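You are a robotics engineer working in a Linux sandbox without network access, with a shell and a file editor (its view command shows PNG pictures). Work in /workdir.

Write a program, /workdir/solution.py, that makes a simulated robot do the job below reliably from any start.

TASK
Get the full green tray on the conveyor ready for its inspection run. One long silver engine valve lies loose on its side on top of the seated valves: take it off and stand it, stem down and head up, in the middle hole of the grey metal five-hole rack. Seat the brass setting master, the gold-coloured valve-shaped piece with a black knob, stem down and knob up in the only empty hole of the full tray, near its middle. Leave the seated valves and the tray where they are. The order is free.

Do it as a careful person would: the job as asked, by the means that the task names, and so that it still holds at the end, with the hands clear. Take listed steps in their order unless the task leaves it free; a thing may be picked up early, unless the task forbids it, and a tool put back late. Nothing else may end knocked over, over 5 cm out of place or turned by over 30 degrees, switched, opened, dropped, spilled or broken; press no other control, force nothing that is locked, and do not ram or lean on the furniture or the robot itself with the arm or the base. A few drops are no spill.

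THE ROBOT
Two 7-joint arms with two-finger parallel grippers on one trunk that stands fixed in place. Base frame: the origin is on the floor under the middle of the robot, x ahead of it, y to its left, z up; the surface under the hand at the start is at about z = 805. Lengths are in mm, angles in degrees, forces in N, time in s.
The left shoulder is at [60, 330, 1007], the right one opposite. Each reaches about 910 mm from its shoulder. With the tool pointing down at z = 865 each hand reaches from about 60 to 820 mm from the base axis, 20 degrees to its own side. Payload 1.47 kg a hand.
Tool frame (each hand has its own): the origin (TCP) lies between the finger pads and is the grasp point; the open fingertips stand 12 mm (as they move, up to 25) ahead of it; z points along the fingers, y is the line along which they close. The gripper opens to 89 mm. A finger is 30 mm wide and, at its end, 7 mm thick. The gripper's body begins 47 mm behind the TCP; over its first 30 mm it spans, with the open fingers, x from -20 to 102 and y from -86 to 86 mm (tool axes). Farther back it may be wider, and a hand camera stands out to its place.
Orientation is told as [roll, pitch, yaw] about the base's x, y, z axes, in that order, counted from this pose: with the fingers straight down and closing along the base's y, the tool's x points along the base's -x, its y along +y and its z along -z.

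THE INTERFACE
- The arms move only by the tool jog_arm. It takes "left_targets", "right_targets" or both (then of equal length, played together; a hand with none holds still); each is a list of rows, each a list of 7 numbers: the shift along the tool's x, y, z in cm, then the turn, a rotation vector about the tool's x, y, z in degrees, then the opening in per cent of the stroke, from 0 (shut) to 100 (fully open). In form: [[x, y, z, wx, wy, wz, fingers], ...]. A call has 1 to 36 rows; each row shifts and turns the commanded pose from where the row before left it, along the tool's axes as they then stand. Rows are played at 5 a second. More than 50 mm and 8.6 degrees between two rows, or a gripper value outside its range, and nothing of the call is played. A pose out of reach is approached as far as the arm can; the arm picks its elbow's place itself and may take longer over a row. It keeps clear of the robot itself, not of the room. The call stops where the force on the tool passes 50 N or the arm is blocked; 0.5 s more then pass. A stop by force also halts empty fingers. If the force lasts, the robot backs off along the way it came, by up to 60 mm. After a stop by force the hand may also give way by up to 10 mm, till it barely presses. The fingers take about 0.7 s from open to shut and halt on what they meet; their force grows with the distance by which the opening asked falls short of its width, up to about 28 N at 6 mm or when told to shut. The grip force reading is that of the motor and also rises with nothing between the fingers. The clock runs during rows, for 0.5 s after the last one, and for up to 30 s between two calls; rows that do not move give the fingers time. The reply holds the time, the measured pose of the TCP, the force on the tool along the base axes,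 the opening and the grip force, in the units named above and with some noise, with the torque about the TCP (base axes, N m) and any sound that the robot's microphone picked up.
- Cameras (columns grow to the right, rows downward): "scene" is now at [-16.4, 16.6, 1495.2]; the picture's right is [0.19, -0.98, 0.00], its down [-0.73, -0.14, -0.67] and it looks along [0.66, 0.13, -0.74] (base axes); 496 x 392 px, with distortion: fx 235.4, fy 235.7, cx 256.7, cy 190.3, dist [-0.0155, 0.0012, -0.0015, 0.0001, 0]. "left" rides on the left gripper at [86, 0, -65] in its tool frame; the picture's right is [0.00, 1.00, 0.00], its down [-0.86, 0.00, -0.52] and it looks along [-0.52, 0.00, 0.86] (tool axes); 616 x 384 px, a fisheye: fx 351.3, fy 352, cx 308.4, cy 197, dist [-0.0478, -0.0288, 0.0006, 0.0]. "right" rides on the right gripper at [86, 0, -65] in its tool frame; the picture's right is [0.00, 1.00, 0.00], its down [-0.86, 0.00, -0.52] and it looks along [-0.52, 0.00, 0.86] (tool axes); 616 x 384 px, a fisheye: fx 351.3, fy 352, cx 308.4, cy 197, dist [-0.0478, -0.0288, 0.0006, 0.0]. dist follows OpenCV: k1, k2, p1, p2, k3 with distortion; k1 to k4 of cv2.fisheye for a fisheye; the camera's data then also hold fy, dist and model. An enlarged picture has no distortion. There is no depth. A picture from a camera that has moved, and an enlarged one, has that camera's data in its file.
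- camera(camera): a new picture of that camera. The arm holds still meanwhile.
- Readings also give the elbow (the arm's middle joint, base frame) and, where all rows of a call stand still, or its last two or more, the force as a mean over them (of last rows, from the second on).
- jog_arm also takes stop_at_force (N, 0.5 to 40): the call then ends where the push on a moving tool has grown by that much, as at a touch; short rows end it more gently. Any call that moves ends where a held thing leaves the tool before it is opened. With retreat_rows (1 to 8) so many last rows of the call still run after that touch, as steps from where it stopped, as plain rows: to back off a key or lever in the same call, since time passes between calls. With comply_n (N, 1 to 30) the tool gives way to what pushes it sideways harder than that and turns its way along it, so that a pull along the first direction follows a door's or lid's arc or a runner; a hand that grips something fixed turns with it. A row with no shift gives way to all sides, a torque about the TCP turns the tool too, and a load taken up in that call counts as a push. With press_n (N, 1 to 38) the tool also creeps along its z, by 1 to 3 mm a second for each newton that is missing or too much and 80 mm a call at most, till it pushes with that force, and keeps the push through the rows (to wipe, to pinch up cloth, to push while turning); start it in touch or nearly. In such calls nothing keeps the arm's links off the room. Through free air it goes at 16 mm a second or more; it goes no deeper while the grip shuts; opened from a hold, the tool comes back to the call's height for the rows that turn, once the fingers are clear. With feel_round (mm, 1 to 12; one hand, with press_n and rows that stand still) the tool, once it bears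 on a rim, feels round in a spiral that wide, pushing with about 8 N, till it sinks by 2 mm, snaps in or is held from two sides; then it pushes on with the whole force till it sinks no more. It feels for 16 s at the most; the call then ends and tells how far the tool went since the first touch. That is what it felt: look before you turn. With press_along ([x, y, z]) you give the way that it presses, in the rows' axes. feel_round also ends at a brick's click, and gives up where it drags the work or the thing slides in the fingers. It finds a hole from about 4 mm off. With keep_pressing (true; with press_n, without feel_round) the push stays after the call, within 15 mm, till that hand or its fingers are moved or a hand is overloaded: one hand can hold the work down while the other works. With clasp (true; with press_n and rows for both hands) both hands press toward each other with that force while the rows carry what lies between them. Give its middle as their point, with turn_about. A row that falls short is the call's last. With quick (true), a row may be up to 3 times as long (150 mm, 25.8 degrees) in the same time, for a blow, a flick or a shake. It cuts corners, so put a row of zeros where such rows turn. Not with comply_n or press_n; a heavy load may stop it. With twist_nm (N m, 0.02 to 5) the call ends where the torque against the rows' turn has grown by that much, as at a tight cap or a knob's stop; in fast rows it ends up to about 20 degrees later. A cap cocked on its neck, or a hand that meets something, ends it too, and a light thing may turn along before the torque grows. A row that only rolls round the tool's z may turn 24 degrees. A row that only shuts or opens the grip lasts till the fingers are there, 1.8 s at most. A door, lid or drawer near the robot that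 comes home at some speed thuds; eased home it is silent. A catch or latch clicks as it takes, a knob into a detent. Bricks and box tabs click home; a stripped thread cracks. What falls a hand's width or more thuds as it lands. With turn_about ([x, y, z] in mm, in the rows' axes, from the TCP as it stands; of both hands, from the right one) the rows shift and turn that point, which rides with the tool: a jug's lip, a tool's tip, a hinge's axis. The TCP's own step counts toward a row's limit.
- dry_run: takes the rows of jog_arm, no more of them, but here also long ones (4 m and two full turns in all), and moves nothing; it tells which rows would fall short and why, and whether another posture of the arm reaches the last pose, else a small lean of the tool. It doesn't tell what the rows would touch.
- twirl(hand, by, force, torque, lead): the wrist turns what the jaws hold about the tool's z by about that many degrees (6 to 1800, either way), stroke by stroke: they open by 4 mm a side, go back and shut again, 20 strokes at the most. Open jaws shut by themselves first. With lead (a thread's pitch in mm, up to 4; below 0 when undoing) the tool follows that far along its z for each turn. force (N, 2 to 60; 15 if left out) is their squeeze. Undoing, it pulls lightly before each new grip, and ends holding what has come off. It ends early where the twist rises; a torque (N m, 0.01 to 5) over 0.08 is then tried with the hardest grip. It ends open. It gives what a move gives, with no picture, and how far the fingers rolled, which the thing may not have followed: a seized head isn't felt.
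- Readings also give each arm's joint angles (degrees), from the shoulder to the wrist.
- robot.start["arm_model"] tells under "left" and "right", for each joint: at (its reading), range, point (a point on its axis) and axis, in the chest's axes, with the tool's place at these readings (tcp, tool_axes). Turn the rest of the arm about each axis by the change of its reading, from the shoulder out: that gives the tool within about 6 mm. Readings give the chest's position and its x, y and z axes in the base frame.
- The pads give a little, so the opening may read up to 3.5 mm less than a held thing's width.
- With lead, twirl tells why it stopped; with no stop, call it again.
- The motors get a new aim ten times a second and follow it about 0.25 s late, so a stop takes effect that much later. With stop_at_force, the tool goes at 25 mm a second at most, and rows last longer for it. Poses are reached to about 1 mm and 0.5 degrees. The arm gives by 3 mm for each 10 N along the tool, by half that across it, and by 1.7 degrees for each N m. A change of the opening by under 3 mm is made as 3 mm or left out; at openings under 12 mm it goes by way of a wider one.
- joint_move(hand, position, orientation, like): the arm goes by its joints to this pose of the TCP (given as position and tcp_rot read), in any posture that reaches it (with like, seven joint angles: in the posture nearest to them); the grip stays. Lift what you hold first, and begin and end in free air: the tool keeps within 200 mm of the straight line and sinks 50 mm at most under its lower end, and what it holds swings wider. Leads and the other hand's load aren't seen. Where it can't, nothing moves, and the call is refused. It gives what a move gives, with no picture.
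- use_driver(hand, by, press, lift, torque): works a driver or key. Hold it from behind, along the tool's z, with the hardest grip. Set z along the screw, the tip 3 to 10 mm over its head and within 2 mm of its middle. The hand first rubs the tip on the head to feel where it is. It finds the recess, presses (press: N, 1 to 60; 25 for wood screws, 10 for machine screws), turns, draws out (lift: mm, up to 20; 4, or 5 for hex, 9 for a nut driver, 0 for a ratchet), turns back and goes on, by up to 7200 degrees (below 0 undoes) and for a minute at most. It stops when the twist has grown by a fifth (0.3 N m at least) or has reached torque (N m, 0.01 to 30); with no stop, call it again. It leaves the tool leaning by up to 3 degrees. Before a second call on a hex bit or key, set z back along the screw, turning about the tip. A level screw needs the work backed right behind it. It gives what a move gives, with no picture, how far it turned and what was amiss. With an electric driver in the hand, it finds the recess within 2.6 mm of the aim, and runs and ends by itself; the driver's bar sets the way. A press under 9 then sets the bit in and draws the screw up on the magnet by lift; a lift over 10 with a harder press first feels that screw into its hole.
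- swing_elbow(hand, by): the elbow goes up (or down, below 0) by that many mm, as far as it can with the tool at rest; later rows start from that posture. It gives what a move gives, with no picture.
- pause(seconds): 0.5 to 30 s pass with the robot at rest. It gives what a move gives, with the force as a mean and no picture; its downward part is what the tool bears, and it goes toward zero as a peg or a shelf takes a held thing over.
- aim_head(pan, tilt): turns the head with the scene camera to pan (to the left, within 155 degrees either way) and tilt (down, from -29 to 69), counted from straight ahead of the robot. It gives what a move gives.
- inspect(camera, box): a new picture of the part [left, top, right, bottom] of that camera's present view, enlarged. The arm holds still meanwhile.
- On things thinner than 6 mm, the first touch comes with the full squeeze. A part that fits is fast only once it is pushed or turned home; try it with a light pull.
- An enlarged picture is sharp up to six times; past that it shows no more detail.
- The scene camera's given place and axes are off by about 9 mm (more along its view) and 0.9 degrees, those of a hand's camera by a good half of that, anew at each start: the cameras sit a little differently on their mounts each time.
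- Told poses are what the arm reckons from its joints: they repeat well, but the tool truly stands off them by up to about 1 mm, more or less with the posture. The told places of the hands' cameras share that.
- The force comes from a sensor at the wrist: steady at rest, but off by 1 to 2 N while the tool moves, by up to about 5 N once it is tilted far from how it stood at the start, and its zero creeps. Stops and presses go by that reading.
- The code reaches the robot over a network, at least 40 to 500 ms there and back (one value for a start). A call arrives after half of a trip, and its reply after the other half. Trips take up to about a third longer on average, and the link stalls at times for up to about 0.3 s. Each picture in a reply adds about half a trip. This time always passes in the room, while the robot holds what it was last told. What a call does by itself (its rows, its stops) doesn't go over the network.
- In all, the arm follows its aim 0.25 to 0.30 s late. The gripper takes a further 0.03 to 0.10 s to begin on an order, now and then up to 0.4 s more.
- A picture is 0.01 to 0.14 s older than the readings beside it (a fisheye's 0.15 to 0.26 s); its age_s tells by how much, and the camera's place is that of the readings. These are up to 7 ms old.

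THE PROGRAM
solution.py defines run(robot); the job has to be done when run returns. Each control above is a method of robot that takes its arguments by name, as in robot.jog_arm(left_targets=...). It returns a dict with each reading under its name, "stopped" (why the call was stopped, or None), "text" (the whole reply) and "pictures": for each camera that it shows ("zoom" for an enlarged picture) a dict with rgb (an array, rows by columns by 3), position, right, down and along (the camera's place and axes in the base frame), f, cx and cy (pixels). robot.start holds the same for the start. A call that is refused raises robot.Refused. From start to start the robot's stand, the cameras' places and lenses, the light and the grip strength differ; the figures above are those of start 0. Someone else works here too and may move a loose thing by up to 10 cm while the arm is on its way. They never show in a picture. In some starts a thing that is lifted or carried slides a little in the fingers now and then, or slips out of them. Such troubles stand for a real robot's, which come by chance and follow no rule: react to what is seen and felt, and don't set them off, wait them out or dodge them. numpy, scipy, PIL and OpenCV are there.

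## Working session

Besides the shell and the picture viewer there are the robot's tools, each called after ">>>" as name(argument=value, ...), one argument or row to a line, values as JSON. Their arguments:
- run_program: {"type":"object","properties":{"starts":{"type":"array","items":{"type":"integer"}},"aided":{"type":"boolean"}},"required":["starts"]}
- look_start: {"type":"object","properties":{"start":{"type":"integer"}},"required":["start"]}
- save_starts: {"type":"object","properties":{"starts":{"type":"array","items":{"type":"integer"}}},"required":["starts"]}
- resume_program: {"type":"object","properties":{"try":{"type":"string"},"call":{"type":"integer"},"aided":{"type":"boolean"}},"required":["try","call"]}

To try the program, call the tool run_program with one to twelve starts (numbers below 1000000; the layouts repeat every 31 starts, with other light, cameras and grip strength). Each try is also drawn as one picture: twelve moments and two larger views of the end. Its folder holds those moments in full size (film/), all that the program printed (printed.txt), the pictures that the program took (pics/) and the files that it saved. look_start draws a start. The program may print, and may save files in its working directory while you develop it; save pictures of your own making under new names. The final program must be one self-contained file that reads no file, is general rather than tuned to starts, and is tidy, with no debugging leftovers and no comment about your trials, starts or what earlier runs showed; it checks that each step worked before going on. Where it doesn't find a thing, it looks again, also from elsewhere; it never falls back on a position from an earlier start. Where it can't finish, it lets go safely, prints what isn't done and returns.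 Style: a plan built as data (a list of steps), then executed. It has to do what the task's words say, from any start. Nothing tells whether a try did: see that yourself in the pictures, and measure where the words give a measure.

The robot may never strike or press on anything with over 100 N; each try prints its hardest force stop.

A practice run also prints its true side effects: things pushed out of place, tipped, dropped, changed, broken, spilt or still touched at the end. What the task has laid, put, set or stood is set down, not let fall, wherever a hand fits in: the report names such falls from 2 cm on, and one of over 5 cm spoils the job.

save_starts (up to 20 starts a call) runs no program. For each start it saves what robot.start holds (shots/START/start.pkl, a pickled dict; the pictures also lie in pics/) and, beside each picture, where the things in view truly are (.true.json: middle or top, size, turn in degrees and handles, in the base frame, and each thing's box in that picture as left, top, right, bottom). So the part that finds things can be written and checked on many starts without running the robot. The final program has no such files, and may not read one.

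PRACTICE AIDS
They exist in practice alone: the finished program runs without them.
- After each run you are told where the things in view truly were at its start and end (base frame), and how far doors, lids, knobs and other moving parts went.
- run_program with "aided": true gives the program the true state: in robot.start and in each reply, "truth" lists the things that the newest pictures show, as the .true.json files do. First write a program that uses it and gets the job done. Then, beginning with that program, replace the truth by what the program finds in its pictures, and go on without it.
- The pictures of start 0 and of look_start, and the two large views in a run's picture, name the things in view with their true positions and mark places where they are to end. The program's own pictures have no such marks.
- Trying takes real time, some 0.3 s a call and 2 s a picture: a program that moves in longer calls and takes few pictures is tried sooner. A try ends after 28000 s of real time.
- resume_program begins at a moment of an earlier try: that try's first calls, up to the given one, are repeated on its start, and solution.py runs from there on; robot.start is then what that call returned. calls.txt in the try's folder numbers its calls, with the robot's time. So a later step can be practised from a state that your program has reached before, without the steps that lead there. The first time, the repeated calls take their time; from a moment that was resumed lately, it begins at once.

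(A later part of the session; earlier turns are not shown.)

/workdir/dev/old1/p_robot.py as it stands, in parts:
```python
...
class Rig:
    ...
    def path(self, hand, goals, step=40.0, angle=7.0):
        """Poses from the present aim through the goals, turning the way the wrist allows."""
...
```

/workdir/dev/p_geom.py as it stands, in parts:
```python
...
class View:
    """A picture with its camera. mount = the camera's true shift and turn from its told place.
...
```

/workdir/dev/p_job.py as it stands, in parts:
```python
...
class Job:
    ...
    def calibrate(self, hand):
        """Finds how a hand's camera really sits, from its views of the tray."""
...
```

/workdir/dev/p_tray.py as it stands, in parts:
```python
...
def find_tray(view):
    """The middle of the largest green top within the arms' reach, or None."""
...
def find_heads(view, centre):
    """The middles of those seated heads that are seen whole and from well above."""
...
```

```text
truly, parts that move: gauge power button slides from 0 (shut) to 4 (open) mm: -0 at the start, -0 to -0 on the way, -0 at the end; gauge set button slides from 0 (shut) to 4 (open) mm: -0 at the start, -0 to -0 on the way, -0 at the end; outfeed in button slides from 0 (shut) to 4 (open) mm: -0 at the start, -0 to -0 on the way, -0 at the end; outfeed out button slides from 0 (shut) to 4 (open) mm: -0 at the start, -0 to -0 on the way, -0 at the end; infeed out button slides from 0 (shut) to 4 (open) mm: -0 at the start, -0 to -0 on the way, -0 at the end; leak tester flap turns from 0 (shut) to 100 (open) degrees: 100 at the start, 100 to 100 on the way, 100 at the end; belt stop button slides from 0 (shut) to 4 (open) mm: -0 at the start, -0 to -0 on the way, -0 at the end; conveyor emergency stop slides from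 0 (shut) to 8 (open) mm: 0 at the start, 0 to 0 on the way, 0 at the end
Trying to stand the loose valve in the rack's middle hole: the long valve slipped out of the fingers.
Trying to seat the brass master in the tray's empty hole: the brass master slipped out of the fingers.
Trying to seat the brass master in the tray's empty hole: the brass master slipped out of the fingers.
Done.

start 110: the program ran to its end; ended at 543 s after 271 calls; force stops 0; side effects: none; picture: runs/027_start110/film.png
truly, at the start (base frame, mm): long engine valve middle [720.0, -5.0, 938.0], turned 180.0 degrees; third rack hole top [265.0, -325.0, 813.0], turned 0.0 degrees; brass setting master middle [310.0, 170.0, 814.0], turned 0.0 degrees; leak tester flap middle [523.0, -410.0, 1016.0], turned to 100.0 degrees (shut 0.0, open 100.0); gauge power button middle [405.0, -227.0, 857.0], slid to -0.0 (shut 0.0, open 4.0); gauge set button middle [405.0, -273.0, 857.0], slid to -0.0 (shut 0.0, open 4.0); conveyor emergency stop middle [522.0, -100.0, 893.0], slid to 0.0 (shut 0.0, open 8.0); leak test button middle [395.0, -440.0, 851.0], slid to -0.0 (shut 0.0, open 4.0); valve sample rack middle [265.0, -325.0, 826.0], turned 0.0 degrees; outfeed out button middle [528.0, 110.0, 865.0], slid to -0.0 (shut 0.0, open 4.0); power switch middle [528.0, -40.0, 872.0], turned to 90.0 degrees (shut 0.0, open 90.0); belt stop button middle [528.0, 65.0, 865.0], slid to -0.0 (shut 0.0, open 4.0); outfeed in button middle [528.0, 155.0, 865.0], slid to -0.0 (shut 0.0, open 4.0); tray clamp switch middle [528.0, 15.0, 872.0], turned to 0.0 degrees (shut 0.0, open 90.0); infeed out button middle [528.0, 200.0, 865.0], slid to -0.0 (shut 0.0, open 4.0); engine valve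 middle [629.0, 88.0, 882.0], turned 0.0 degrees
truly, at the end (base frame, mm): long engine valve middle [269.0, -325.0, 868.0], turned 166.0 degrees; third rack hole top [265.0, -325.0, 813.0], turned 0.0 degrees; brass setting master middle [768.0, 89.0, 891.0], turned 58.0 degrees; first clamp rod middle [546.0, 437.0, 874.0], slid to -0.0 (shut 0.0, open 32.0); reject bin middle [280.0, -600.0, 835.0], turned 2.0 degrees; infeed in button middle [528.0, 245.0, 865.0], slid to -0.0 (shut 0.0, open 4.0); engine valve middle [629.0, 370.0, 882.0], turned 0.0 degrees; rework bin middle [280.0, -720.0, 835.0], turned -3.0 degrees; engine valve middle [629.0, 323.0, 882.0], turned 0.0 degrees; leak tester flap middle [523.0, -410.0, 1016.0], turned to 100.0 degrees (shut 0.0, open 100.0); infeed out button middle [528.0, 200.0, 865.0], slid to -0.0 (shut 0.0, open 4.0); engine valve middle [652.0, 347.0, 882.0], turned 0.0 degrees; engine valve middle [629.0, 276.0, 882.0], turned 0.0 degrees; engine valve middle [652.0, 300.0, 882.0], turned 0.0 degrees; leak test button middle [395.0, -440.0, 851.0], slid to -0.0 (shut 0.0, open 4.0); engine valve middle [675.0, 370.0, 882.0], turned 0.0 degrees
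truly, parts that move: leak tester flap turns from 0 (shut) to 100 (open) degrees: 100 at the start, 100 to 100 on the way, 100 at the end; gauge power button slides from 0 (shut) to 4 (open) mm: -0 at the start, -0 to -0 on the way, -0 at the end; gauge set button slides from 0 (shut) to 4 (open) mm: -0 at the start, -0 to -0 on the way, -0 at the end; conveyor emergency stop slides from 0 (shut) to 8 (open) mm: 0 at the start, 0 to 0 on the way, 0 at the end; leak test button slides from 0 (shut) to 4 (open) mm: -0 at the start, -0 to -0 on the way, -0 at the end; outfeed out button slides from 0 (shut) to 4 (open) mm: -0 at the start, -0 to -0 on the way, -0 at the end; power switch turns from 0 (shut) to 90 (open) degrees: 90 at the start, 90 to 90 on the way, 90 at the end; belt stop button slides from 0 (shut) to 4 (open) mm: -0 at the start, -0 to -0 on the way, -0 at the end
Done.

start 111: the program ran to its end; ended at 525 s after 269 calls; force stops 0; side effects: none; picture: runs/027_start111/film.png
truly, at the start (base frame, mm): long engine valve middle [720.0, -5.0, 938.0], turned 180.0 degrees; third rack hole top [265.0, -325.0, 813.0], turned 0.0 degrees; brass setting master middle [310.0, 170.0, 814.0], turned 0.0 degrees; conveyor emergency stop middle [522.0, -100.0, 893.0], slid to 0.0 (shut 0.0, open 8.0); gauge power button middle [405.0, -227.0, 857.0], slid to -0.0 (shut 0.0, open 4.0); outfeed in button middle [528.0, 155.0, 865.0], slid to -0.0 (shut 0.0, open 4.0); outfeed out button middle [528.0, 110.0, 865.0], slid to -0.0 (shut 0.0, open 4.0); infeed out button middle [528.0, 200.0, 865.0], slid to -0.0 (shut 0.0, open 4.0); belt stop button middle [528.0, 65.0, 865.0], slid to -0.0 (shut 0.0, open 4.0); gauge set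 button middle [405.0, -273.0, 857.0], slid to -0.0 (shut 0.0, open 4.0); leak tester flap middle [523.0, -410.0, 1016.0], turned to 100.0 degrees (shut 0.0, open 100.0); infeed in button middle [528.0, 245.0, 865.0], slid to -0.0 (shut 0.0, open 4.0); tray clamp switch middle [528.0, 15.0, 872.0], turned to 0.0 degrees (shut 0.0, open 90.0); engine valve middle [629.0, 135.0, 882.0], turned 0.0 degrees; power switch middle [528.0, -40.0, 872.0], turned to 90.0 degrees (shut 0.0, open 90.0); engine valve middle [629.0, 182.0, 882.0], turned 0.0 degrees
truly, at the end (base frame, mm): long engine valve middle [269.0, -324.0, 868.0], turned 106.0 degrees; third rack hole top [265.0, -325.0, 813.0], turned 0.0 degrees; brass setting master middle [769.0, 89.0, 891.0], turned 57.0 degrees; first clamp rod middle [546.0, 437.0, 874.0], slid to -0.0 (shut 0.0, open 32.0); reject bin middle [280.0, -600.0, 835.0], turned 2.0 degrees; infeed in button middle [528.0, 245.0, 865.0], slid to -0.0 (shut 0.0, open 4.0); engine valve middle [629.0, 370.0, 882.0], turned 0.0 degrees; rework bin middle [280.0, -720.0, 835.0], turned -3.0 degrees; engine valve middle [629.0, 323.0, 882.0], turned 0.0 degrees; leak tester flap middle [523.0, -410.0, 1016.0], turned to 100.0 degrees (shut 0.0, open 100.0); infeed out button middle [528.0, 200.0, 865.0], slid to -0.0 (shut 0.0, open 4.0); engine valve middle [652.0, 347.0, 882.0], turned 0.0 degrees; engine valve middle [629.0, 276.0, 882.0], turned 0.0 degrees; engine valve middle [652.0, 300.0, 882.0], turned 0.0 degrees; leak test button middle [395.0, -440.0, 851.0], slid to -0.0 (shut 0.0, open 4.0); engine valve middle [675.0, 370.0, 882.0], turned 0.0 degrees
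truly, parts that move: conveyor emergency stop slides from 0 (shut) to 8 (open) mm: 0 at the start, 0 to 0 on the way, 0 at the end; gauge power button slides from 0 (shut) to 4 (open) mm: -0 at the start, -0 to -0 on the way, -0 at the end; outfeed in button slides from 0 (shut) to 4 (open) mm: -0 at the start, -0 to -0 on the way, -0 at the end; outfeed out button slides from 0 (shut) to 4 (open) mm: -0 at the start, -0 to -0 on the way, -0 at the end; infeed out button slides from 0 (shut) to 4 (open) mm: -0 at the start, -0 to -0 on the way, -0 at the end; belt stop button slides from 0 (shut) to 4 (open) mm: -0 at the start, -0 to -0 on the way, -0 at the end; gauge set button slides from 0 (shut) to 4 (open) mm: -0 at the start, -0 to -0 on the way, -0 at the end; leak tester flap turns from 0 (shut) to 100 (open) degrees: 100 at the start, 100 to 100 on the way, 100 at the end
Done.

start 112: the program ran to its end; ended at 600 s after 293 calls; force stops 0; side effects: none; picture: runs/027_start112/film.png
truly, at the start (base frame, mm): long engine valve middle [720.0, -5.0, 938.0], turned 180.0 degrees; third rack hole top [265.0, -325.0, 813.0], turned 0.0 degrees; brass setting master middle [310.0, 170.0, 814.0], turned 0.0 degrees; outfeed in button middle [528.0, 155.0, 865.0], slid to -0.0 (shut 0.0, open 4.0); infeed out button middle [528.0, 200.0, 865.0], slid to -0.0 (shut 0.0, open 4.0); outfeed out button middle [528.0, 110.0, 865.0], slid to -0.0 (shut 0.0, open 4.0); infeed in button middle [528.0, 245.0, 865.0], slid to -0.0 (shut 0.0, open 4.0); belt stop button middle [528.0, 65.0, 865.0], slid to -0.0 (shut 0.0, open 4.0); gauge power button middle [405.0, -227.0, 857.0], slid to -0.0 (shut 0.0, open 4.0); conveyor emergency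 stop middle [522.0, -100.0, 893.0], slid to 0.0 (shut 0.0, open 8.0); gauge set button middle [405.0, -273.0, 857.0], slid to -0.0 (shut 0.0, open 4.0); tray clamp switch middle [528.0, 15.0, 872.0], turned to 0.0 degrees (shut 0.0, open 90.0); leak tester flap middle [523.0, -410.0, 1016.0], turned to 100.0 degrees (shut 0.0, open 100.0); engine valve middle [629.0, 182.0, 882.0], turned 0.0 degrees; engine valve middle [629.0, 135.0, 882.0], turned 0.0 degrees; engine valve middle [629.0, 229.0, 882.0], turned 0.0 degrees
truly, at the end (base frame, mm): long engine valve middle [264.0, -321.0, 868.0], turned 137.0 degrees; third rack hole top [265.0, -325.0, 813.0], turned 0.0 degrees; brass setting master middle [769.0, 89.0, 891.0], turned 49.0 degrees; first clamp rod middle [546.0, 437.0, 874.0], slid to -0.0 (shut 0.0, open 32.0); reject bin middle [280.0, -600.0, 835.0], turned 2.0 degrees; infeed in button middle [528.0, 245.0, 865.0], slid to -0.0 (shut 0.0, open 4.0); engine valve middle [629.0, 370.0, 882.0], turned 0.0 degrees; rework bin middle [280.0, -720.0, 835.0], turned -3.0 degrees; engine valve middle [629.0, 323.0, 882.0], turned 0.0 degrees; leak tester flap middle [523.0, -410.0, 1016.0], turned to 100.0 degrees (shut 0.0, open 100.0); infeed out button middle [528.0, 200.0, 865.0], slid to -0.0 (shut 0.0, open 4.0); engine valve middle [652.0, 347.0, 882.0], turned 0.0 degrees; engine valve middle [629.0, 276.0, 882.0], turned 0.0 degrees; engine valve middle [652.0, 300.0, 882.0], turned 0.0 degrees; leak test button middle [395.0, -440.0, 851.0], slid to -0.0 (shut 0.0, open 4.0); engine valve middle [675.0, 370.0, 882.0], turned 0.0 degrees
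truly, parts that move: outfeed in button slides from 0 (shut) to 4 (open) mm: -0 at the start, -0 to -0 on the way, -0 at the end; infeed out button slides from 0 (shut) to 4 (open) mm: -0 at the start, -0 to -0 on the way, -0 at the end; outfeed out button slides from 0 (shut) to 4 (open) mm: -0 at the start, -0 to -0 on the way, -0 at the end; infeed in button slides from 0 (shut) to 4 (open) mm: -0 at the start, -0 to -0 on the way, -0 at the end; belt stop button slides from 0 (shut) to 4 (open) mm: -0 at the start, -0 to -0 on the way, -0 at the end; gauge power button slides from 0 (shut) to 4 (open) mm: -0 at the start, -0 to -0 on the way, -0 at the end; conveyor emergency stop slides from 0 (shut) to 8 (open) mm: 0 at the start, 0 to 0 on the way, 0 at the end; gauge set button slides from 0 (shut) to 4 (open) mm: -0 at the start, -0 to -0 on the way, -0 at the end
Trying to calibrate the right camera: the right camera's views of the tray disagree by 2.1 mm.
Done.

start 113: the program ran to its end; ended at 681 s after 314 calls; force stops 0; side effects: none; picture: runs/027_start113/film.png
truly, at the start (base frame, mm): long engine valve middle [720.0, -5.0, 938.0], turned 180.0 degrees; third rack hole top [265.0, -325.0, 813.0], turned 0.0 degrees; brass setting master middle [310.0, 170.0, 814.0], turned 0.0 degrees; gauge power button middle [405.0, -227.0, 857.0], slid to -0.0 (shut 0.0, open 4.0); conveyor emergency stop middle [522.0, -100.0, 893.0], slid to 0.0 (shut 0.0, open 8.0); gauge set button middle [405.0, -273.0, 857.0], slid to -0.0 (shut 0.0, open 4.0); leak tester flap middle [523.0, -410.0, 1016.0], turned to 100.0 degrees (shut 0.0, open 100.0); power switch middle [528.0, -40.0, 872.0], turned to 90.0 degrees (shut 0.0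, open 90.0); outfeed out button middle [528.0, 110.0, 865.0], slid to -0.0 (shut 0.0, open 4.0); outfeed in button middle [528.0, 155.0, 865.0], slid to -0.0 (shut 0.0, open 4.0); belt stop button middle [528.0, 65.0, 865.0], slid to -0.0 (shut 0.0, open 4.0); tray clamp switch middle [528.0, 15.0, 872.0], turned to 0.0 degrees (shut 0.0, open 90.0); infeed out button middle [528.0, 200.0, 865.0], slid to -0.0 (shut 0.0, open 4.0); valve sample rack middle [265.0, -325.0, 826.0], turned 0.0 degrees; engine valve middle [629.0, 88.0, 882.0], turned 0.0 degrees; engine valve middle [629.0, 135.0, 882.0], turned 0.0 degrees
truly, at the end (base frame, mm): long engine valve middle [263.0, -326.0, 868.0], turned 77.0 degrees; third rack hole top [265.0, -325.0, 813.0], turned 0.0 degrees; brass setting master middle [770.0, 88.0, 891.0], turned 54.0 degrees; first clamp rod middle [546.0, 437.0, 874.0], slid to -0.0 (shut 0.0, open 32.0); reject bin middle [280.0, -600.0, 835.0], turned 2.0 degrees; infeed in button middle [528.0, 245.0, 865.0], slid to -0.0 (shut 0.0, open 4.0); engine valve middle [629.0, 370.0, 882.0], turned 0.0 degrees; rework bin middle [280.0, -720.0, 835.0], turned -3.0 degrees; engine valve middle [629.0, 323.0, 882.0], turned 0.0 degrees; leak tester flap middle [523.0, -410.0, 1016.0], turned to 100.0 degrees (shut 0.0, open 100.0); infeed out button middle [528.0, 200.0, 865.0], slid to -0.0 (shut 0.0, open 4.0); engine valve middle [652.0, 347.0, 882.0], turned 0.0 degrees; engine valve middle [629.0, 276.0, 882.0], turned 0.0 degrees; engine valve middle [652.0, 300.0, 882.0], turned 0.0 degrees; leak test button middle [395.0, -440.0, 851.0], slid to -0.0 (shut 0.0, open 4.0); engine valve middle [675.0, 370.0, 882.0], turned 0.0 degrees
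truly, parts that move: gauge power button slides from 0 (shut) to 4 (open) mm: -0 at the start, -0 to -0 on the way, -0 at the end; conveyor emergency stop slides from 0 (shut) to 8 (open) mm: 0 at the start, 0 to 0 on the way, 0 at the end; gauge set button slides from 0 (shut) to 4 (open) mm: -0 at the start, -0 to -0 on the way, -0 at the end; leak tester flap turns from 0 (shut) to 100 (open) degrees: 100 at the start, 100 to 100 on the way, 100 at the end; power switch turns from 0 (shut) to 90 (open) degrees: 90 at the start, 90 to 90 on the way, 90 at the end; outfeed out button slides from 0 (shut) to 4 (open) mm: -0 at the start, -0 to -0 on the way, -0 at the end; outfeed in button slides from 0 (shut) to 4 (open) mm: -0 at the start, -0 to -0 on the way, -0 at the end; belt stop button slides from 0 (shut) to 4 (open) mm: -0 at the start, -0 to -0 on the way, -0 at the end
Trying to calibrate the left camera: the left camera's views of the tray disagree by 4.8 mm.
Trying to calibrate the left camera: the left camera's views of the tray disagree by 3.7 mm.
Done.

start 114: the program ran to its end; ended at 856 s after 402 calls; force stops 0; side effects: none; picture: runs/027_start114/film.png
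truly, at the start (base frame, mm): long engine valve middle [720.0, -5.0, 938.0], turned 180.0 degrees; third rack hole top [265.0, -325.0, 813.0], turned 0.0 degrees; brass setting master middle [310.0, 170.0, 814.0], turned 0.0 degrees; leak tester flap middle [523.0, -410.0, 1016.0], turned to 100.0 degrees (shut 0.0, open 100.0); outfeed out button middle [528.0, 110.0, 865.0], slid to -0.0 (shut 0.0, open 4.0); outfeed in button middle [528.0, 155.0, 865.0], slid to -0.0 (shut 0.0, open 4.0); belt stop button middle [528.0, 65.0, 865.0], slid to -0.0 (shut 0.0, open 4.0); infeed out button middle [528.0, 200.0, 865.0], slid to -0.0 (shut 0.0, open 4.0); tray clamp switch middle [528.0, 15.0, 872.0], turned to 0.0 degrees (shut 0.0, open 90.0); gauge set button middle [405.0, -273.0, 857.0], slid to -0.0 (shut 0.0, open 4.0); gauge power button middle [405.0, -227.0, 857.0], slid to -0.0 (shut 0.0, open 4.0); infeed in button middle [528.0, 245.0, 865.0], slid to -0.0 (shut 0.0, open 4.0); power switch middle [528.0, -40.0, 872.0], turned to 90.0 degrees (shut 0.0, open 90.0); engine valve middle [629.0, 135.0, 882.0], turned 0.0 degrees; engine valve middle [629.0, 88.0, 882.0], turned 0.0 degrees; conveyor emergency stop middle [522.0, -100.0, 893.0], slid to 0.0 (shut 0.0, open 8.0)
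truly, at the end (base frame, mm): long engine valve middle [261.0, -326.0, 868.0], turned 115.0 degrees; third rack hole top [265.0, -325.0, 813.0], turned 0.0 degrees; brass setting master middle [768.0, 90.0, 891.0], turned 56.0 degrees; first clamp rod middle [546.0, 437.0, 874.0], slid to -0.0 (shut 0.0, open 32.0); reject bin middle [280.0, -600.0, 835.0], turned 2.0 degrees; infeed in button middle [528.0, 245.0, 865.0], slid to -0.0 (shut 0.0, open 4.0); engine valve middle [629.0, 370.0, 882.0], turned 0.0 degrees; rework bin middle [280.0, -720.0, 835.0], turned -3.0 degrees; engine valve middle [629.0, 323.0, 882.0], turned 0.0 degrees; leak tester flap middle [523.0, -410.0, 1016.0], turned to 100.0 degrees (shut 0.0, open 100.0); infeed out button middle [528.0, 200.0, 865.0], slid to -0.0 (shut 0.0, open 4.0); engine valve middle [652.0, 347.0, 882.0], turned 0.0 degrees; engine valve middle [629.0, 276.0, 882.0], turned 0.0 degrees; engine valve middle [652.0, 300.0, 882.0], turned 0.0 degrees; leak test button middle [395.0, -440.0, 851.0], slid to -0.0 (shut 0.0, open 4.0); engine valve middle [675.0, 370.0, 882.0], turned 0.0 degrees
truly, parts that move: leak tester flap turns from 0 (shut) to 100 (open) degrees: 100 at the start, 100 to 100 on the way, 100 at the end; outfeed out button slides from 0 (shut) to 4 (open) mm: -0 at the start, -0 to -0 on the way, -0 at the end; outfeed in button slides from 0 (shut) to 4 (open) mm: -0 at the start, -0 to -0 on the way, -0 at the end; belt stop button slides from 0 (shut) to 4 (open) mm: -0 at the start, -0 to -0 on the way, -0 at the end; infeed out button slides from 0 (shut) to 4 (open) mm: -0 at the start, -0 to -0 on the way, -0 at the end; tray clamp switch turns from 0 (shut) to 90 (open) degrees: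 0 at the start, 0 to 0 on the way, 0 at the end; gauge set button slides from 0 (shut) to 4 (open) mm: -0 at the start, -0 to -0 on the way, -0 at the end; gauge power button slides from 0 (shut) to 4 (open) mm: -0 at the start, -0 to -0 on the way, -0 at the end
Trying to stand the loose valve in the rack's middle hole: the long valve slipped out of the fingers.
Trying to stand the loose valve in the rack's middle hole: the long valve slipped out of the fingers.
Trying to stand the loose valve in the rack's middle hole: the long valve slipped out of the fingers.
Trying to stand the loose valve in the rack's middle hole: the long valve slipped out of the fingers.
Done.

start 115: the program ran to its end; ended at 555 s after 276 calls; force stops 0; side effects: none; picture: runs/027_start115/film.png
truly, at the start (base frame, mm): long engine valve middle [720.0, -5.0, 938.0], turned 180.0 degrees; third rack hole top [265.0, -325.0, 813.0], turned 0.0 degrees; brass setting master middle [310.0, 170.0, 814.0], turned 0.0 degrees; outfeed in button middle [528.0, 155.0, 865.0], slid to -0.0 (shut 0.0, open 4.0); gauge power button middle [405.0, -227.0, 857.0], slid to -0.0 (shut 0.0, open 4.0); infeed out button middle [528.0, 200.0, 865.0], slid to -0.0 (shut 0.0, open 4.0); outfeed out button middle [528.0, 110.0, 865.0], slid to -0.0 (shut 0.0, open 4.0); infeed in button middle [528.0, 245.0, 865.0], slid to -0.0 (shut 0.0, open 4.0); gauge set button middle [405.0, -273.0, 857.0], slid to -0.0 (shut 0.0, open 4.0); leak tester flap middle [523.0, -410.0, 1016.0], turned to 100.0 degrees (shut 0.0, open 100.0); belt stop button middle [528.0, 65.0, 865.0], slid to -0.0 (shut 0.0, open 4.0); conveyor emergency stop middle [522.0, -100.0, 893.0], slid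 to 0.0 (shut 0.0, open 8.0); tray clamp switch middle [528.0, 15.0, 872.0], turned to 0.0 degrees (shut 0.0, open 90.0); engine valve middle [629.0, 182.0, 882.0], turned 0.0 degrees; engine valve middle [629.0, 135.0, 882.0], turned 0.0 degrees; engine valve middle [629.0, 229.0, 882.0], turned 0.0 degrees
truly, at the end (base frame, mm): long engine valve middle [265.0, -327.0, 868.0], turned 176.0 degrees; third rack hole top [265.0, -325.0, 813.0], turned 0.0 degrees; brass setting master middle [768.0, 90.0, 891.0], turned 54.0 degrees; first clamp rod middle [546.0, 437.0, 874.0], slid to -0.0 (shut 0.0, open 32.0); reject bin middle [280.0, -600.0, 835.0], turned 2.0 degrees; infeed in button middle [528.0, 245.0, 865.0], slid to -0.0 (shut 0.0, open 4.0); engine valve middle [629.0, 370.0, 882.0], turned 0.0 degrees; rework bin middle [280.0, -720.0, 835.0], turned -3.0 degrees; engine valve middle [629.0, 323.0, 882.0], turned 0.0 degrees; leak tester flap middle [523.0, -410.0, 1016.0], turned to 100.0 degrees (shut 0.0, open 100.0); infeed out button middle [528.0, 200.0, 865.0], slid to -0.0 (shut 0.0, open 4.0); engine valve middle [652.0, 347.0, 882.0], turned 0.0 degrees; engine valve middle [629.0, 276.0, 882.0], turned 0.0 degrees; engine valve middle [652.0, 300.0, 882.0], turned 0.0 degrees; leak test button middle [395.0, -440.0, 851.0], slid to -0.0 (shut 0.0, open 4.0); engine valve middle [675.0, 370.0, 882.0], turned 0.0 degrees
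truly, parts that move: outfeed in button slides from 0 (shut) to 4 (open) mm: -0 at the start, -0 to -0 on the way, -0 at the end; gauge power button slides from 0 (shut) to 4 (open) mm: -0 at the start, -0 to -0 on the way, -0 at the end; infeed out button slides from 0 (shut) to 4 (open) mm: -0 at the start, -0 to -0 on the way, -0 at the end; outfeed out button slides from 0 (shut) to 4 (open) mm: -0 at the start, -0 to -0 on the way, -0 at the end; infeed in button slides from 0 (shut) to 4 (open) mm: -0 at the start, -0 to -0 on the way, -0 at the end; gauge set button slides from 0 (shut) to 4 (open) mm: -0 at the start, -0 to -0 on the way, -0 at the end; leak tester flap turns from 0 (shut) to 100 (open) degrees: 100 at the start, 100 to 100 on the way, 100 at the end; belt stop button slides from 0 (shut) to 4 (open) mm: -0 at the start, -0 to -0 on the way, -0 at the end
Done.

start 116: the program ran to its end; ended at 849 s after 398 calls; force stops 0; side effects: none; picture: runs/027_start116/film.png
truly, at the start (base frame, mm): long engine valve middle [720.0, -5.0, 938.0], turned 180.0 degrees; third rack hole top [265.0, -325.0, 813.0], turned 0.0 degrees; brass setting master middle [310.0, 170.0, 814.0], turned 0.0 degrees; gauge power button middle [405.0, -227.0, 857.0], slid to -0.0 (shut 0.0, open 4.0); gauge set button middle [405.0, -273.0, 857.0], slid to -0.0 (shut 0.0, open 4.0); outfeed in button middle [528.0, 155.0, 865.0], slid to -0.0 (shut 0.0, open 4.0); infeed out button middle [528.0, 200.0, 865.0], slid to -0.0 (shut 0.0, open 4.0); outfeed out button middle [528.0, 110.0, 865.0], slid to -0.0 (shut 0.0, open 4.0); leak tester flap middle [523.0, -410.0, 1016.0], turned to 100.0 degrees (shut 0.0, open 100.0);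 infeed in button middle [528.0, 245.0, 865.0], slid to -0.0 (shut 0.0, open 4.0); belt stop button middle [528.0, 65.0, 865.0], slid to -0.0 (shut 0.0, open 4.0); conveyor emergency stop middle [522.0, -100.0, 893.0], slid to 0.0 (shut 0.0, open 8.0); tray clamp switch middle [528.0, 15.0, 872.0], turned to 0.0 degrees (shut 0.0, open 90.0); engine valve middle [629.0, 135.0, 882.0], turned 0.0 degrees; engine valve middle [629.0, 182.0, 882.0], turned 0.0 degrees; engine valve middle [629.0, 88.0, 882.0], turned 0.0 degrees
truly, at the end (base frame, mm): long engine valve middle [268.0, -326.0, 868.0], turned 124.0 degrees; third rack hole top [264.0, -325.0, 813.0], turned 0.0 degrees; brass setting master middle [769.0, 88.0, 891.0], turned 63.0 degrees; first clamp rod middle [546.0, 437.0, 874.0], slid to -0.0 (shut 0.0, open 32.0); reject bin middle [280.0, -600.0, 835.0], turned 2.0 degrees; infeed in button middle [528.0, 245.0, 865.0], slid to -0.0 (shut 0.0, open 4.0); engine valve middle [629.0, 370.0, 882.0], turned 0.0 degrees; rework bin middle [280.0, -720.0, 835.0], turned -3.0 degrees; engine valve middle [629.0, 323.0, 882.0], turned 0.0 degrees; leak tester flap middle [523.0, -410.0, 1016.0], turned to 100.0 degrees (shut 0.0, open 100.0); infeed out button middle [528.0, 200.0, 865.0], slid to -0.0 (shut 0.0, open 4.0); engine valve middle [652.0, 347.0, 882.0], turned 0.0 degrees; engine valve middle [629.0, 276.0, 882.0], turned 0.0 degrees; engine valve middle [652.0, 300.0, 882.0], turned 0.0 degrees; leak test button middle [395.0, -440.0, 851.0], slid to -0.0 (shut 0.0, open 4.0); magnetic lifter middle [363.0, -504.0, 814.0], turned 80.0 degrees
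truly, parts that move: gauge power button slides from 0 (shut) to 4 (open) mm: -0 at the start, -0 to -0 on the way, -0 at the end; gauge set button slides from 0 (shut) to 4 (open) mm: -0 at the start, -0 to -0 on the way, -0 at the end; outfeed in button slides from 0 (shut) to 4 (open) mm: -0 at the start, -0 to -0 on the way, -0 at the end; infeed out button slides from 0 (shut) to 4 (open) mm: -0 at the start, -0 to -0 on the way, -0 at the end; outfeed out button slides from 0 (shut) to 4 (open) mm: -0 at the start, -0 to -0 on the way, -0 at the end; leak tester flap turns from 0 (shut) to 100 (open) degrees: 100 at the start, 100 to 100 on the way, 100 at the end; infeed in button slides from 0 (shut) to 4 (open) mm: -0 at the start, -0 to -0 on the way, -0 at the end; belt stop button slides from 0 (shut) to 4 (open) mm: -0 at the start, -0 to -0 on the way, -0 at the end
Trying to stand the loose valve in the rack's middle hole: the long valve slipped out of the fingers.
Trying to stand the loose valve in the rack's middle hole: the long valve slipped out of the fingers.
Trying to stand the loose valve in the rack's middle hole: the long valve slipped out of the fingers.
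Done.

start 117: the program ran to its end; ended at 566 s after 286 calls; force stops 0; side effects: none; picture: runs/027_start117/film.png
truly, at the start (base frame, mm): long engine valve middle [720.0, -5.0, 938.0], turned 180.0 degrees; third rack hole top [265.0, -325.0, 813.0], turned 0.0 degrees; brass setting master middle [310.0, 170.0, 814.0], turned 0.0 degrees; gauge power button middle [405.0, -227.0, 857.0], slid to -0.0 (shut 0.0, open 4.0); outfeed out button middle [528.0, 110.0, 865.0], slid to -0.0 (shut 0.0, open 4.0); outfeed in button middle [528.0, 155.0, 865.0], slid to -0.0 (shut 0.0, open 4.0); belt stop button middle [528.0, 65.0, 865.0], slid to -0.0 (shut 0.0, open 4.0); gauge set button middle [405.0, -273.0, 857.0], slid to -0.0 (shut 0.0, open 4.0); infeed out button middle [528.0, 200.0, 865.0], slid to -0.0 (shut 0.0, open 4.0); tray clamp switch middle [528.0, 15.0, 872.0], turned to 0.0 degrees (shut 0.0, open 90.0); conveyor emergency stop middle [522.0, -100.0, 893.0], slid to 0.0 (shut 0.0, open 8.0); leak tester flap middle [523.0, -410.0, 1016.0], turned to 100.0 degrees (shut 0.0, open 100.0); infeed in button middle [528.0, 245.0, 865.0], slid to -0.0 (shut 0.0, open 4.0); power switch middle [528.0, -40.0, 872.0], turned to 90.0 degrees (shut 0.0, open 90.0); engine valve middle [629.0, 135.0, 882.0], turned 0.0 degrees; engine valve middle [629.0, 88.0, 882.0], turned 0.0 degrees
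truly, at the end (base frame, mm): long engine valve middle [269.0, -325.0, 868.0], turned 120.0 degrees; third rack hole top [265.0, -325.0, 813.0], turned 0.0 degrees; brass setting master middle [769.0, 88.0, 891.0], turned 46.0 degrees; first clamp rod middle [546.0, 437.0, 874.0], slid to -0.0 (shut 0.0, open 32.0); reject bin middle [280.0, -600.0, 835.0], turned 2.0 degrees; infeed in button middle [528.0, 245.0, 865.0], slid to -0.0 (shut 0.0, open 4.0); engine valve middle [629.0, 370.0, 882.0], turned 0.0 degrees; engine valve middle [629.0, 323.0, 882.0], turned 0.0 degrees; rework bin middle [280.0, -720.0, 835.0], turned -3.0 degrees; leak tester flap middle [523.0, -410.0, 1016.0], turned to 100.0 degrees (shut 0.0, open 100.0); infeed out button middle [528.0, 200.0, 865.0], slid to -0.0 (shut 0.0, open 4.0); engine valve middle [652.0, 347.0, 882.0], turned 0.0 degrees; engine valve middle [629.0, 276.0, 882.0], turned 0.0 degrees; engine valve middle [652.0, 300.0, 882.0], turned 0.0 degrees; engine valve middle [675.0, 370.0, 882.0], turned 0.0 degrees; leak test button middle [395.0, -440.0, 851.0], slid to -0.0 (shut 0.0, open 4.0)
truly, parts that move: gauge power button slides from 0 (shut) to 4 (open) mm: -0 at the start, -0 to -0 on the way, -0 at the end; outfeed out button slides from 0 (shut) to 4 (open) mm: -0 at the start, -0 to -0 on the way, -0 at the end; outfeed in button slides from 0 (shut) to 4 (open) mm: -0 at the start, -0 to -0 on the way, -0 at the end; belt stop button slides from 0 (shut) to 4 (open) mm: -0 at the start, -0 to -0 on the way, -0 at the end; gauge set button slides from 0 (shut) to 4 (open) mm: -0 at the start, -0 to -0 on the way, -0 at the end; infeed out button slides from 0 (shut) to 4 (open) mm: -0 at the start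, -0 to -0 on the way, -0 at the end; tray clamp switch turns from 0 (shut) to 90 (open) degrees: 0 at the start, 0 to 0 on the way, 0 at the end; conveyor emergency stop slides from 0 (shut) to 8 (open) mm: 0 at the start, 0 to 0 on the way, 0 at the end
Done.

start 118: the program ran to its end; ended at 3025 s after 1271 calls; force stops 0; side effects: none; picture: runs/027_start118/film.png
truly, at the start (base frame, mm): long engine valve middle [720.0, -5.0, 938.0], turned 180.0 degrees; third rack hole top [265.0, -325.0, 813.0], turned 0.0 degrees; brass setting master middle [310.0, 170.0, 814.0], turned 0.0 degrees; leak tester flap middle [523.0, -410.0, 1016.0], turned to 100.0 degrees (shut 0.0, open 100.0); gauge set button middle [405.0, -273.0, 857.0], slid to -0.0 (shut 0.0, open 4.0); gauge power button middle [405.0, -227.0, 857.0], slid to -0.0 (shut 0.0, open 4.0); conveyor emergency stop middle [522.0, -100.0, 893.0], slid to 0.0 (shut 0.0, open 8.0); leak test button middle [395.0, -440.0, 851.0], slid to -0.0 (shut 0.0, open 4.0); power switch middle [528.0, -40.0, 872.0], turned to 90.0 degrees (shut 0.0, open 90.0); valve sample rack middle [265.0, -325.0, 826.0], turned 0.0 degrees; outfeed out button middle [528.0, 110.0, 865.0], slid to -0.0 (shut 0.0, open 4.0); outfeed in button middle [528.0, 155.0, 865.0], slid to -0.0 (shut 0.0, open 4.0); engine valve middle [652.0, -76.0, 882.0], turned 0.0 degrees; belt stop button middle [528.0, 65.0, 865.0], slid to -0.0 (shut 0.0, open 4.0); tray clamp switch middle [528.0, 15.0, 872.0], turned to 0.0 degrees (shut 0.0, open 90.0); infeed out button middle [528.0, 200.0, 865.0], slid to -0.0 (shut 0.0, open 4.0)
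truly, at the end (base frame, mm): long engine valve middle [262.0, -326.0, 868.0], turned 85.0 degrees; third rack hole top [265.0, -325.0, 813.0], turned 0.0 degrees; brass setting master middle [768.0, 90.0, 891.0], turned 15.0 degrees; first clamp rod middle [546.0, 437.0, 874.0], slid to -0.0 (shut 0.0, open 32.0); reject bin middle [280.0, -600.0, 835.0], turned 2.0 degrees; infeed in button middle [528.0, 245.0, 865.0], slid to -0.0 (shut 0.0, open 4.0); engine valve middle [629.0, 370.0, 882.0], turned 0.0 degrees; rework bin middle [280.0, -720.0, 835.0], turned -3.0 degrees; engine valve middle [629.0, 323.0, 882.0], turned 0.0 degrees; leak tester flap middle [523.0, -410.0, 1016.0], turned to 100.0 degrees (shut 0.0, open 100.0); infeed out button middle [528.0, 200.0, 865.0], slid to -0.0 (shut 0.0, open 4.0); engine valve middle [652.0, 347.0, 882.0], turned 0.0 degrees; engine valve middle [629.0, 276.0, 882.0], turned 0.0 degrees; engine valve middle [652.0, 300.0, 882.0], turned 0.0 degrees; leak test button middle [395.0, -440.0, 851.0], slid to -0.0 (shut 0.0, open 4.0); engine valve middle [675.0, 370.0, 882.0], turned 0.0 degrees
truly, parts that move: leak tester flap turns from 0 (shut) to 100 (open) degrees: 100 at the start, 100 to 100 on the way, 100 at the end; gauge set button slides from 0 (shut) to 4 (open) mm: -0 at the start, -0 to -0 on the way, -0 at the end; gauge power button slides from 0 (shut) to 4 (open) mm: -0 at the start, -0 to -0 on the way, -0 at the end; conveyor emergency stop slides from 0 (shut) to 8 (open) mm: 0 at the start, 0 to 0 on the way, 0 at the end; leak test button slides from 0 (shut) to 4 (open) mm: -0 at the start, -0 to -0 on the way, -0 at the end; power switch turns from 0 (shut) to 90 (open) degrees: 90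 at the start, 90 to 90 on the way, 90 at the end; outfeed out button slides from 0 (shut) to 4 (open) mm: -0 at the start, -0 to -0 on the way, -0 at the end; outfeed in button slides from 0 (shut) to 4 (open) mm: -0 at the start, -0 to -0 on the way, -0 at the end
Trying to seat the brass master in the tray's empty hole: the brass master slipped out of the fingers.
Trying to seat the brass master in the tray's empty hole: the brass master slipped out of the fingers.
Trying to seat the brass master in the tray's empty hole: the brass master slipped out of the fingers.
Trying to seat the brass master in the tray's empty hole: the brass master slipped out of the fingers.
Trying to seat the brass master in the tray's empty hole: the brass master slipped out of the fingers.
Trying to seat the brass master in the tray's empty hole: the brass master slipped out of the fingers.
Trying to seat the brass master in the tray's empty hole: the brass master slipped out of the fingers.
Trying to seat the brass master in the tray's empty hole: the brass master slipped out of the fingers.
Trying to seat the brass master in the tray's empty hole: the brass master slipped out of the fingers.
Trying to seat the brass master in the tray's empty hole: the brass master slipped out of the fingers.
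Trying to seat the brass master in the tray's empty hole: the brass master slipped out of the fingers.
Trying to seat the brass master in the tray's empty hole: the brass master slipped out of the fingers.
Trying to seat the brass master in the tray's empty hole: the brass master slipped out of the fingers.
Trying to seat the brass master in the tray's empty hole: the brass master slipped out of the fingers.
Trying to seat the brass master in the tray's empty hole: the brass master slipped out of the fingers.
Trying to seat the brass master in the tray's empty hole: the brass master slipped out of the fingers.
Trying to seat the brass master in the tray's empty hole: the brass master slipped out of the fingers.
Trying to seat the brass master in the tray's empty hole: the brass master slipped out of the fingers.
Trying to seat the brass master in the tray's empty hole: the brass master slipped out of the fingers.
Done.
```

```bash
cd /workdir; cp solution.py dev/good_027.py; ls runs/027_start107/pics | head -30; cat runs/027_start107/pics/$(ls runs/027_start107/pics | grep right.json | sed -n 2p) | cut -c1-600; head -30 runs/027_start107/calls.txt | cut -c1-150; cat dev/base.py | head -30; cat dev/sheet.py | head -30
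```

```text
000_left.json
000_left.png
000_right.json
000_right.png
000_scene.json
000_scene.png
009_scene.json
009_scene.png
014_right.json
014_right.png
019_right.json
019_right.png
024_right.json
024_right.png
029_right.json
029_right.png
034_right.json
034_right.png
043_right.json
043_right.png
048_right.json
048_right.png
053_right.json
053_right.png
058_right.json
058_right.png
063_right.json
063_right.png
072_left.json
072_left.png
{"position": [475.1, -59.7, 1153.0], "right": [0.0719, 0.9865, 0.147], "down": [0.7127, -0.1539, 0.6844], "along": [0.6977, 0.0556, -0.7142], "f": 351.3, "cx": 308.4, "cy": 197.0, "fy": 352.0, "dist": [-0.0478, -0.0288, 0.0006, 0.0], "model": "fisheye", "age_s": 0.205}
1 0.1 s dry_run
2 6.6 s jog_arm
3 6.7 s dry_run
4 12.5 s jog_arm
5 13.7 s aim_head
6 14.7 s pause
7 14.8 s camera
8 15.2 s dry_run
9 22.2 s jog_arm
10 23.2 s pause
11 23.3 s camera
12 23.4 s dry_run
13 27.4 s jog_arm
14 28.4 s pause
15 28.5 s camera
16 28.6 s dry_run
17 32.8 s jog_arm
18 33.8 s pause
19 33.9 s camera
20 34.0 s dry_run
21 38.6 s jog_arm
22 39.6 s pause
23 39.7 s camera
24 39.8 s dry_run
25 43.1 s jog_arm
26 44.2 s pause
27 44.3 s camera
28 46.7 s dry_run
29 53.6 s jog_arm
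30 57.0 s joint_move
import pickle
import numpy as np, cv2
from scipy.spatial.transform import Rotation as Rot
R0=np.diag([-1.,1,-1])
def rpy2R(r): return Rot.from_euler('xyz',r,degrees=True).as_matrix()@R0
def R2rpy(R): return Rot.from_matrix(R@R0).as_euler('xyz',degrees=True)
class B:
    def __init__(s,robot):
        s.r=robot; s.last=robot.start; s.open={h:robot.start[h+'_opening']/88.8*100 for h in('left','right')}; s.log=[]
    def pose(s,h): return np.array(s.last[h+'_position'],float),rpy2R(s.last[h+'_tcp_rot'])
    def rows(s,h,p,R,g,step=40,ang=7):
        p0,Ra=s.pose(h); rv=Rot.from_matrix(Ra.T@R).as_rotvec()
        n=int(max(1,np.ceil(np.linalg.norm(p-p0)/step),np.ceil(np.degrees(np.linalg.norm(rv))/ang)))
        out=[]
        for i in range(n):
            Ri=Ra@Rot.from_rotvec(rv*i/n).as_matrix()
            out.append([*(Ri.T@(p-p0)/n/10),*np.degrees(rv/n),min(100,g)])
        return [[float(v) for v in r] for r in out]
    def move(s,h,p,R=None,g=None,step=40,ang=7,**k):
        if R is None: R=s.pose(h)[1]
        if g is not None: s.open[h]=g
        rows=s.rows(h,np.array(p,float),R,s.open[h],step,ang)
        for i in range(0,len(rows),36):
            s.last=s.r.jog_arm(**{h+'_targets':rows[i:i+36]},**k)
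            if s.last['stopped']: break
        print('move',h,np.round(p,1),'->',s.last[h+'_position'],s.last[h+'_tcp_rot'],s.last[h+'_joint angles'],s.last['stopped'],list(s.last['pictures']))
        return s.last
    def keep(s,tag,rep):
        s.log.append((tag,rep,{k:v for k,v in s.last.items() if k!='pictures'}))
        pickle.dump(s.log,open('log.pkl','wb'))
import sys
from PIL import Image
def sheet(files,out,cols=3,w=None):
    ims=[Image.open(f).convert('RGB') for f in files]
    if w: ims=[i.resize((w,int(i.height*w/i.width)),Image.LANCZOS) for i in ims]
    cw=max(i.width for i in ims); rows=[ims[i:i+cols] for i in range(0,len(ims),cols)]
    W=Image.new('RGB',(cw*min(cols,len(ims)),sum(max(i.height for i in r) for r in rows))); y=0
    for r in rows:
        for k,i in enumerate(r): W.paste(i,(k*cw,y))
        y+=max(i.height for i in r)
    W.save(out)
if __name__=='__main__':
    sheet(sys.argv[3:],'/workdir/pics/s.png',int(sys.argv[1]),int(sys.argv[2]) or None)
```

```bash
cd /workdir/dev; cat > t32.py <<'E'
import sys,glob,json,re,os
import numpy as np
from PIL import Image
src=''.join(open(f'/workdir/dev/p_{n}.py').read() for n in ['geom','outline','tray','relief','robot','job'])
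OUT=[]
def debug(*a): OUT.append(a)
exec(src)
np.set_printoptions(precision=2,suppress=True,linewidth=200)
def load(f):
    d=json.load(open(f[:-4]+'.json')); d['rgb']=np.array(Image.open(f).convert('RGB')); return d
def groups(run):
    fs=sorted(glob.glob(run+'/pics/*.png'),key=lambda f:int(os.path.basename(f).split('_')[0]))
    fs=[f for f in fs if not os.path.basename(f).startswith('000')]
    scene=[f for f in fs if 'scene' in f][0]
    hand=[]
    for f in fs:
        if 'zoom' in f: break
        if 'scene' not in f: hand.append(f)
    return scene,[hand[i:i+5] for i in range(0,len(hand)-4,5) if len({f.split('_')[-1] for f in hand[i:i+5]})==1]
if __name__=='__main__':
    for r in sys.argv[1:]:
      for run in sorted(glob.glob(f'/workdir/runs/{r}*')):
        scene,gs=groups(run); mid=find_tray(View(load(scene)))
        print(run[14:],'mid',mid)
        for g in gs:
            OUT.clear(); views=[View(load(f)) for f in g]
            n=[len(find_heads(v,mid)) for v in views]
            try: m,h,mis=calibrate(views,mid)
            except Trouble as e: print(e); continue
            print('  ',os.path.basename(g[0]),n,m,len(h),round(h[0,2],1),'misfit %.2f'%mis,[round(o[2],2) for o in OUT])
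E
time python3 t32.py 027_start107 027_start112 027_start113 027_start108; python3 sheet.py 3 400 ../runs/027_start107/pics/0{14,19,24,29,34}_right.png ../runs/027_start107/pics/072_left.png
```

```text
027_start107 mid [793.81 134.89 929.  ]
   014_right.png [14, 36, 77, 45, 25] [  1.45  33.73 -31.94   0.36   1.25  -4.19] 99 1017.8 misfit 2.16 [0.16, 0.14, 0.14]
   043_right.png [14, 34, 80, 46, 18] [  3.77  24.27 -27.89  -0.77   0.72  -3.7 ] 98 998.4 misfit 1.11 [0.15, 0.18, 0.18]
   072_left.png [32, 39, 74, 33, 37] [ 1.35 -2.62  8.21 -0.07  0.31  0.16] 109 926.7 misfit 0.33 [0.71, 0.71, 0.71]
027_start112 mid [792.31 148.67 929.  ]
   014_right.png [14, 33, 85, 50, 26] [ -4.49  13.19 -11.71   0.28  -0.75  -0.68] 102 949.9 misfit 2.06 [0.15, 0.11, 0.16]
   043_right.png [16, 32, 82, 48, 22] [-7.58  2.14  5.   -0.25 -0.26  0.14] 97 928.1 misfit 0.21 [0.15, 0.77, 0.77]
   072_left.png [30, 39, 82, 39, 40] [-1.22 -1.94  7.29  0.74  0.47 -0.02] 116 925.8 misfit 0.47 [0.72, 0.72, 0.72]
027_start113 mid [770.94 137.76 929.  ]
   014_right.png [12, 39, 94, 47, 21] [ 4.13 -1.11  8.7  -0.16 -0.17 -0.43] 107 928.4 misfit 0.17 [0.75, 0.75, 0.75]
   043_left.png [30, 39, 89, 41, 42] [-0.49 14.99 -6.71 -0.23 -1.23  2.37] 120 974.4 misfit 4.82 [0.16, 0.17, 0.17]
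   072_left.png [27, 37, 88, 37, 43] [-0.07 14.32 -1.96  0.1  -1.36  2.16] 118 966.7 misfit 3.72 [0.18, 0.18, 0.18]
   101_left.png [32, 37, 92, 37, 42] [ 4.68  5.5  -4.14  0.15  0.22  0.43] 113 926.8 misfit 0.36 [0.7, 0.7, 0.7]
027_start108 mid [841.96 162.59 929.  ]
   014_right.png [39, 53, 96, 60, 32] [ 2.76  1.72 -4.57  0.14  0.65 -0.02] 124 927.8 misfit 0.32 [0.74, 0.74, 0.74]
   043_left.png [47, 46, 67, 35, 38] [ 0.1  -4.12  8.03  0.02  0.08 -0.63] 121 926.6 misfit 0.21 [0.74, 0.74, 0.74]
real	0m28.708s
user	0m26.856s
sys	0m2.142s
```

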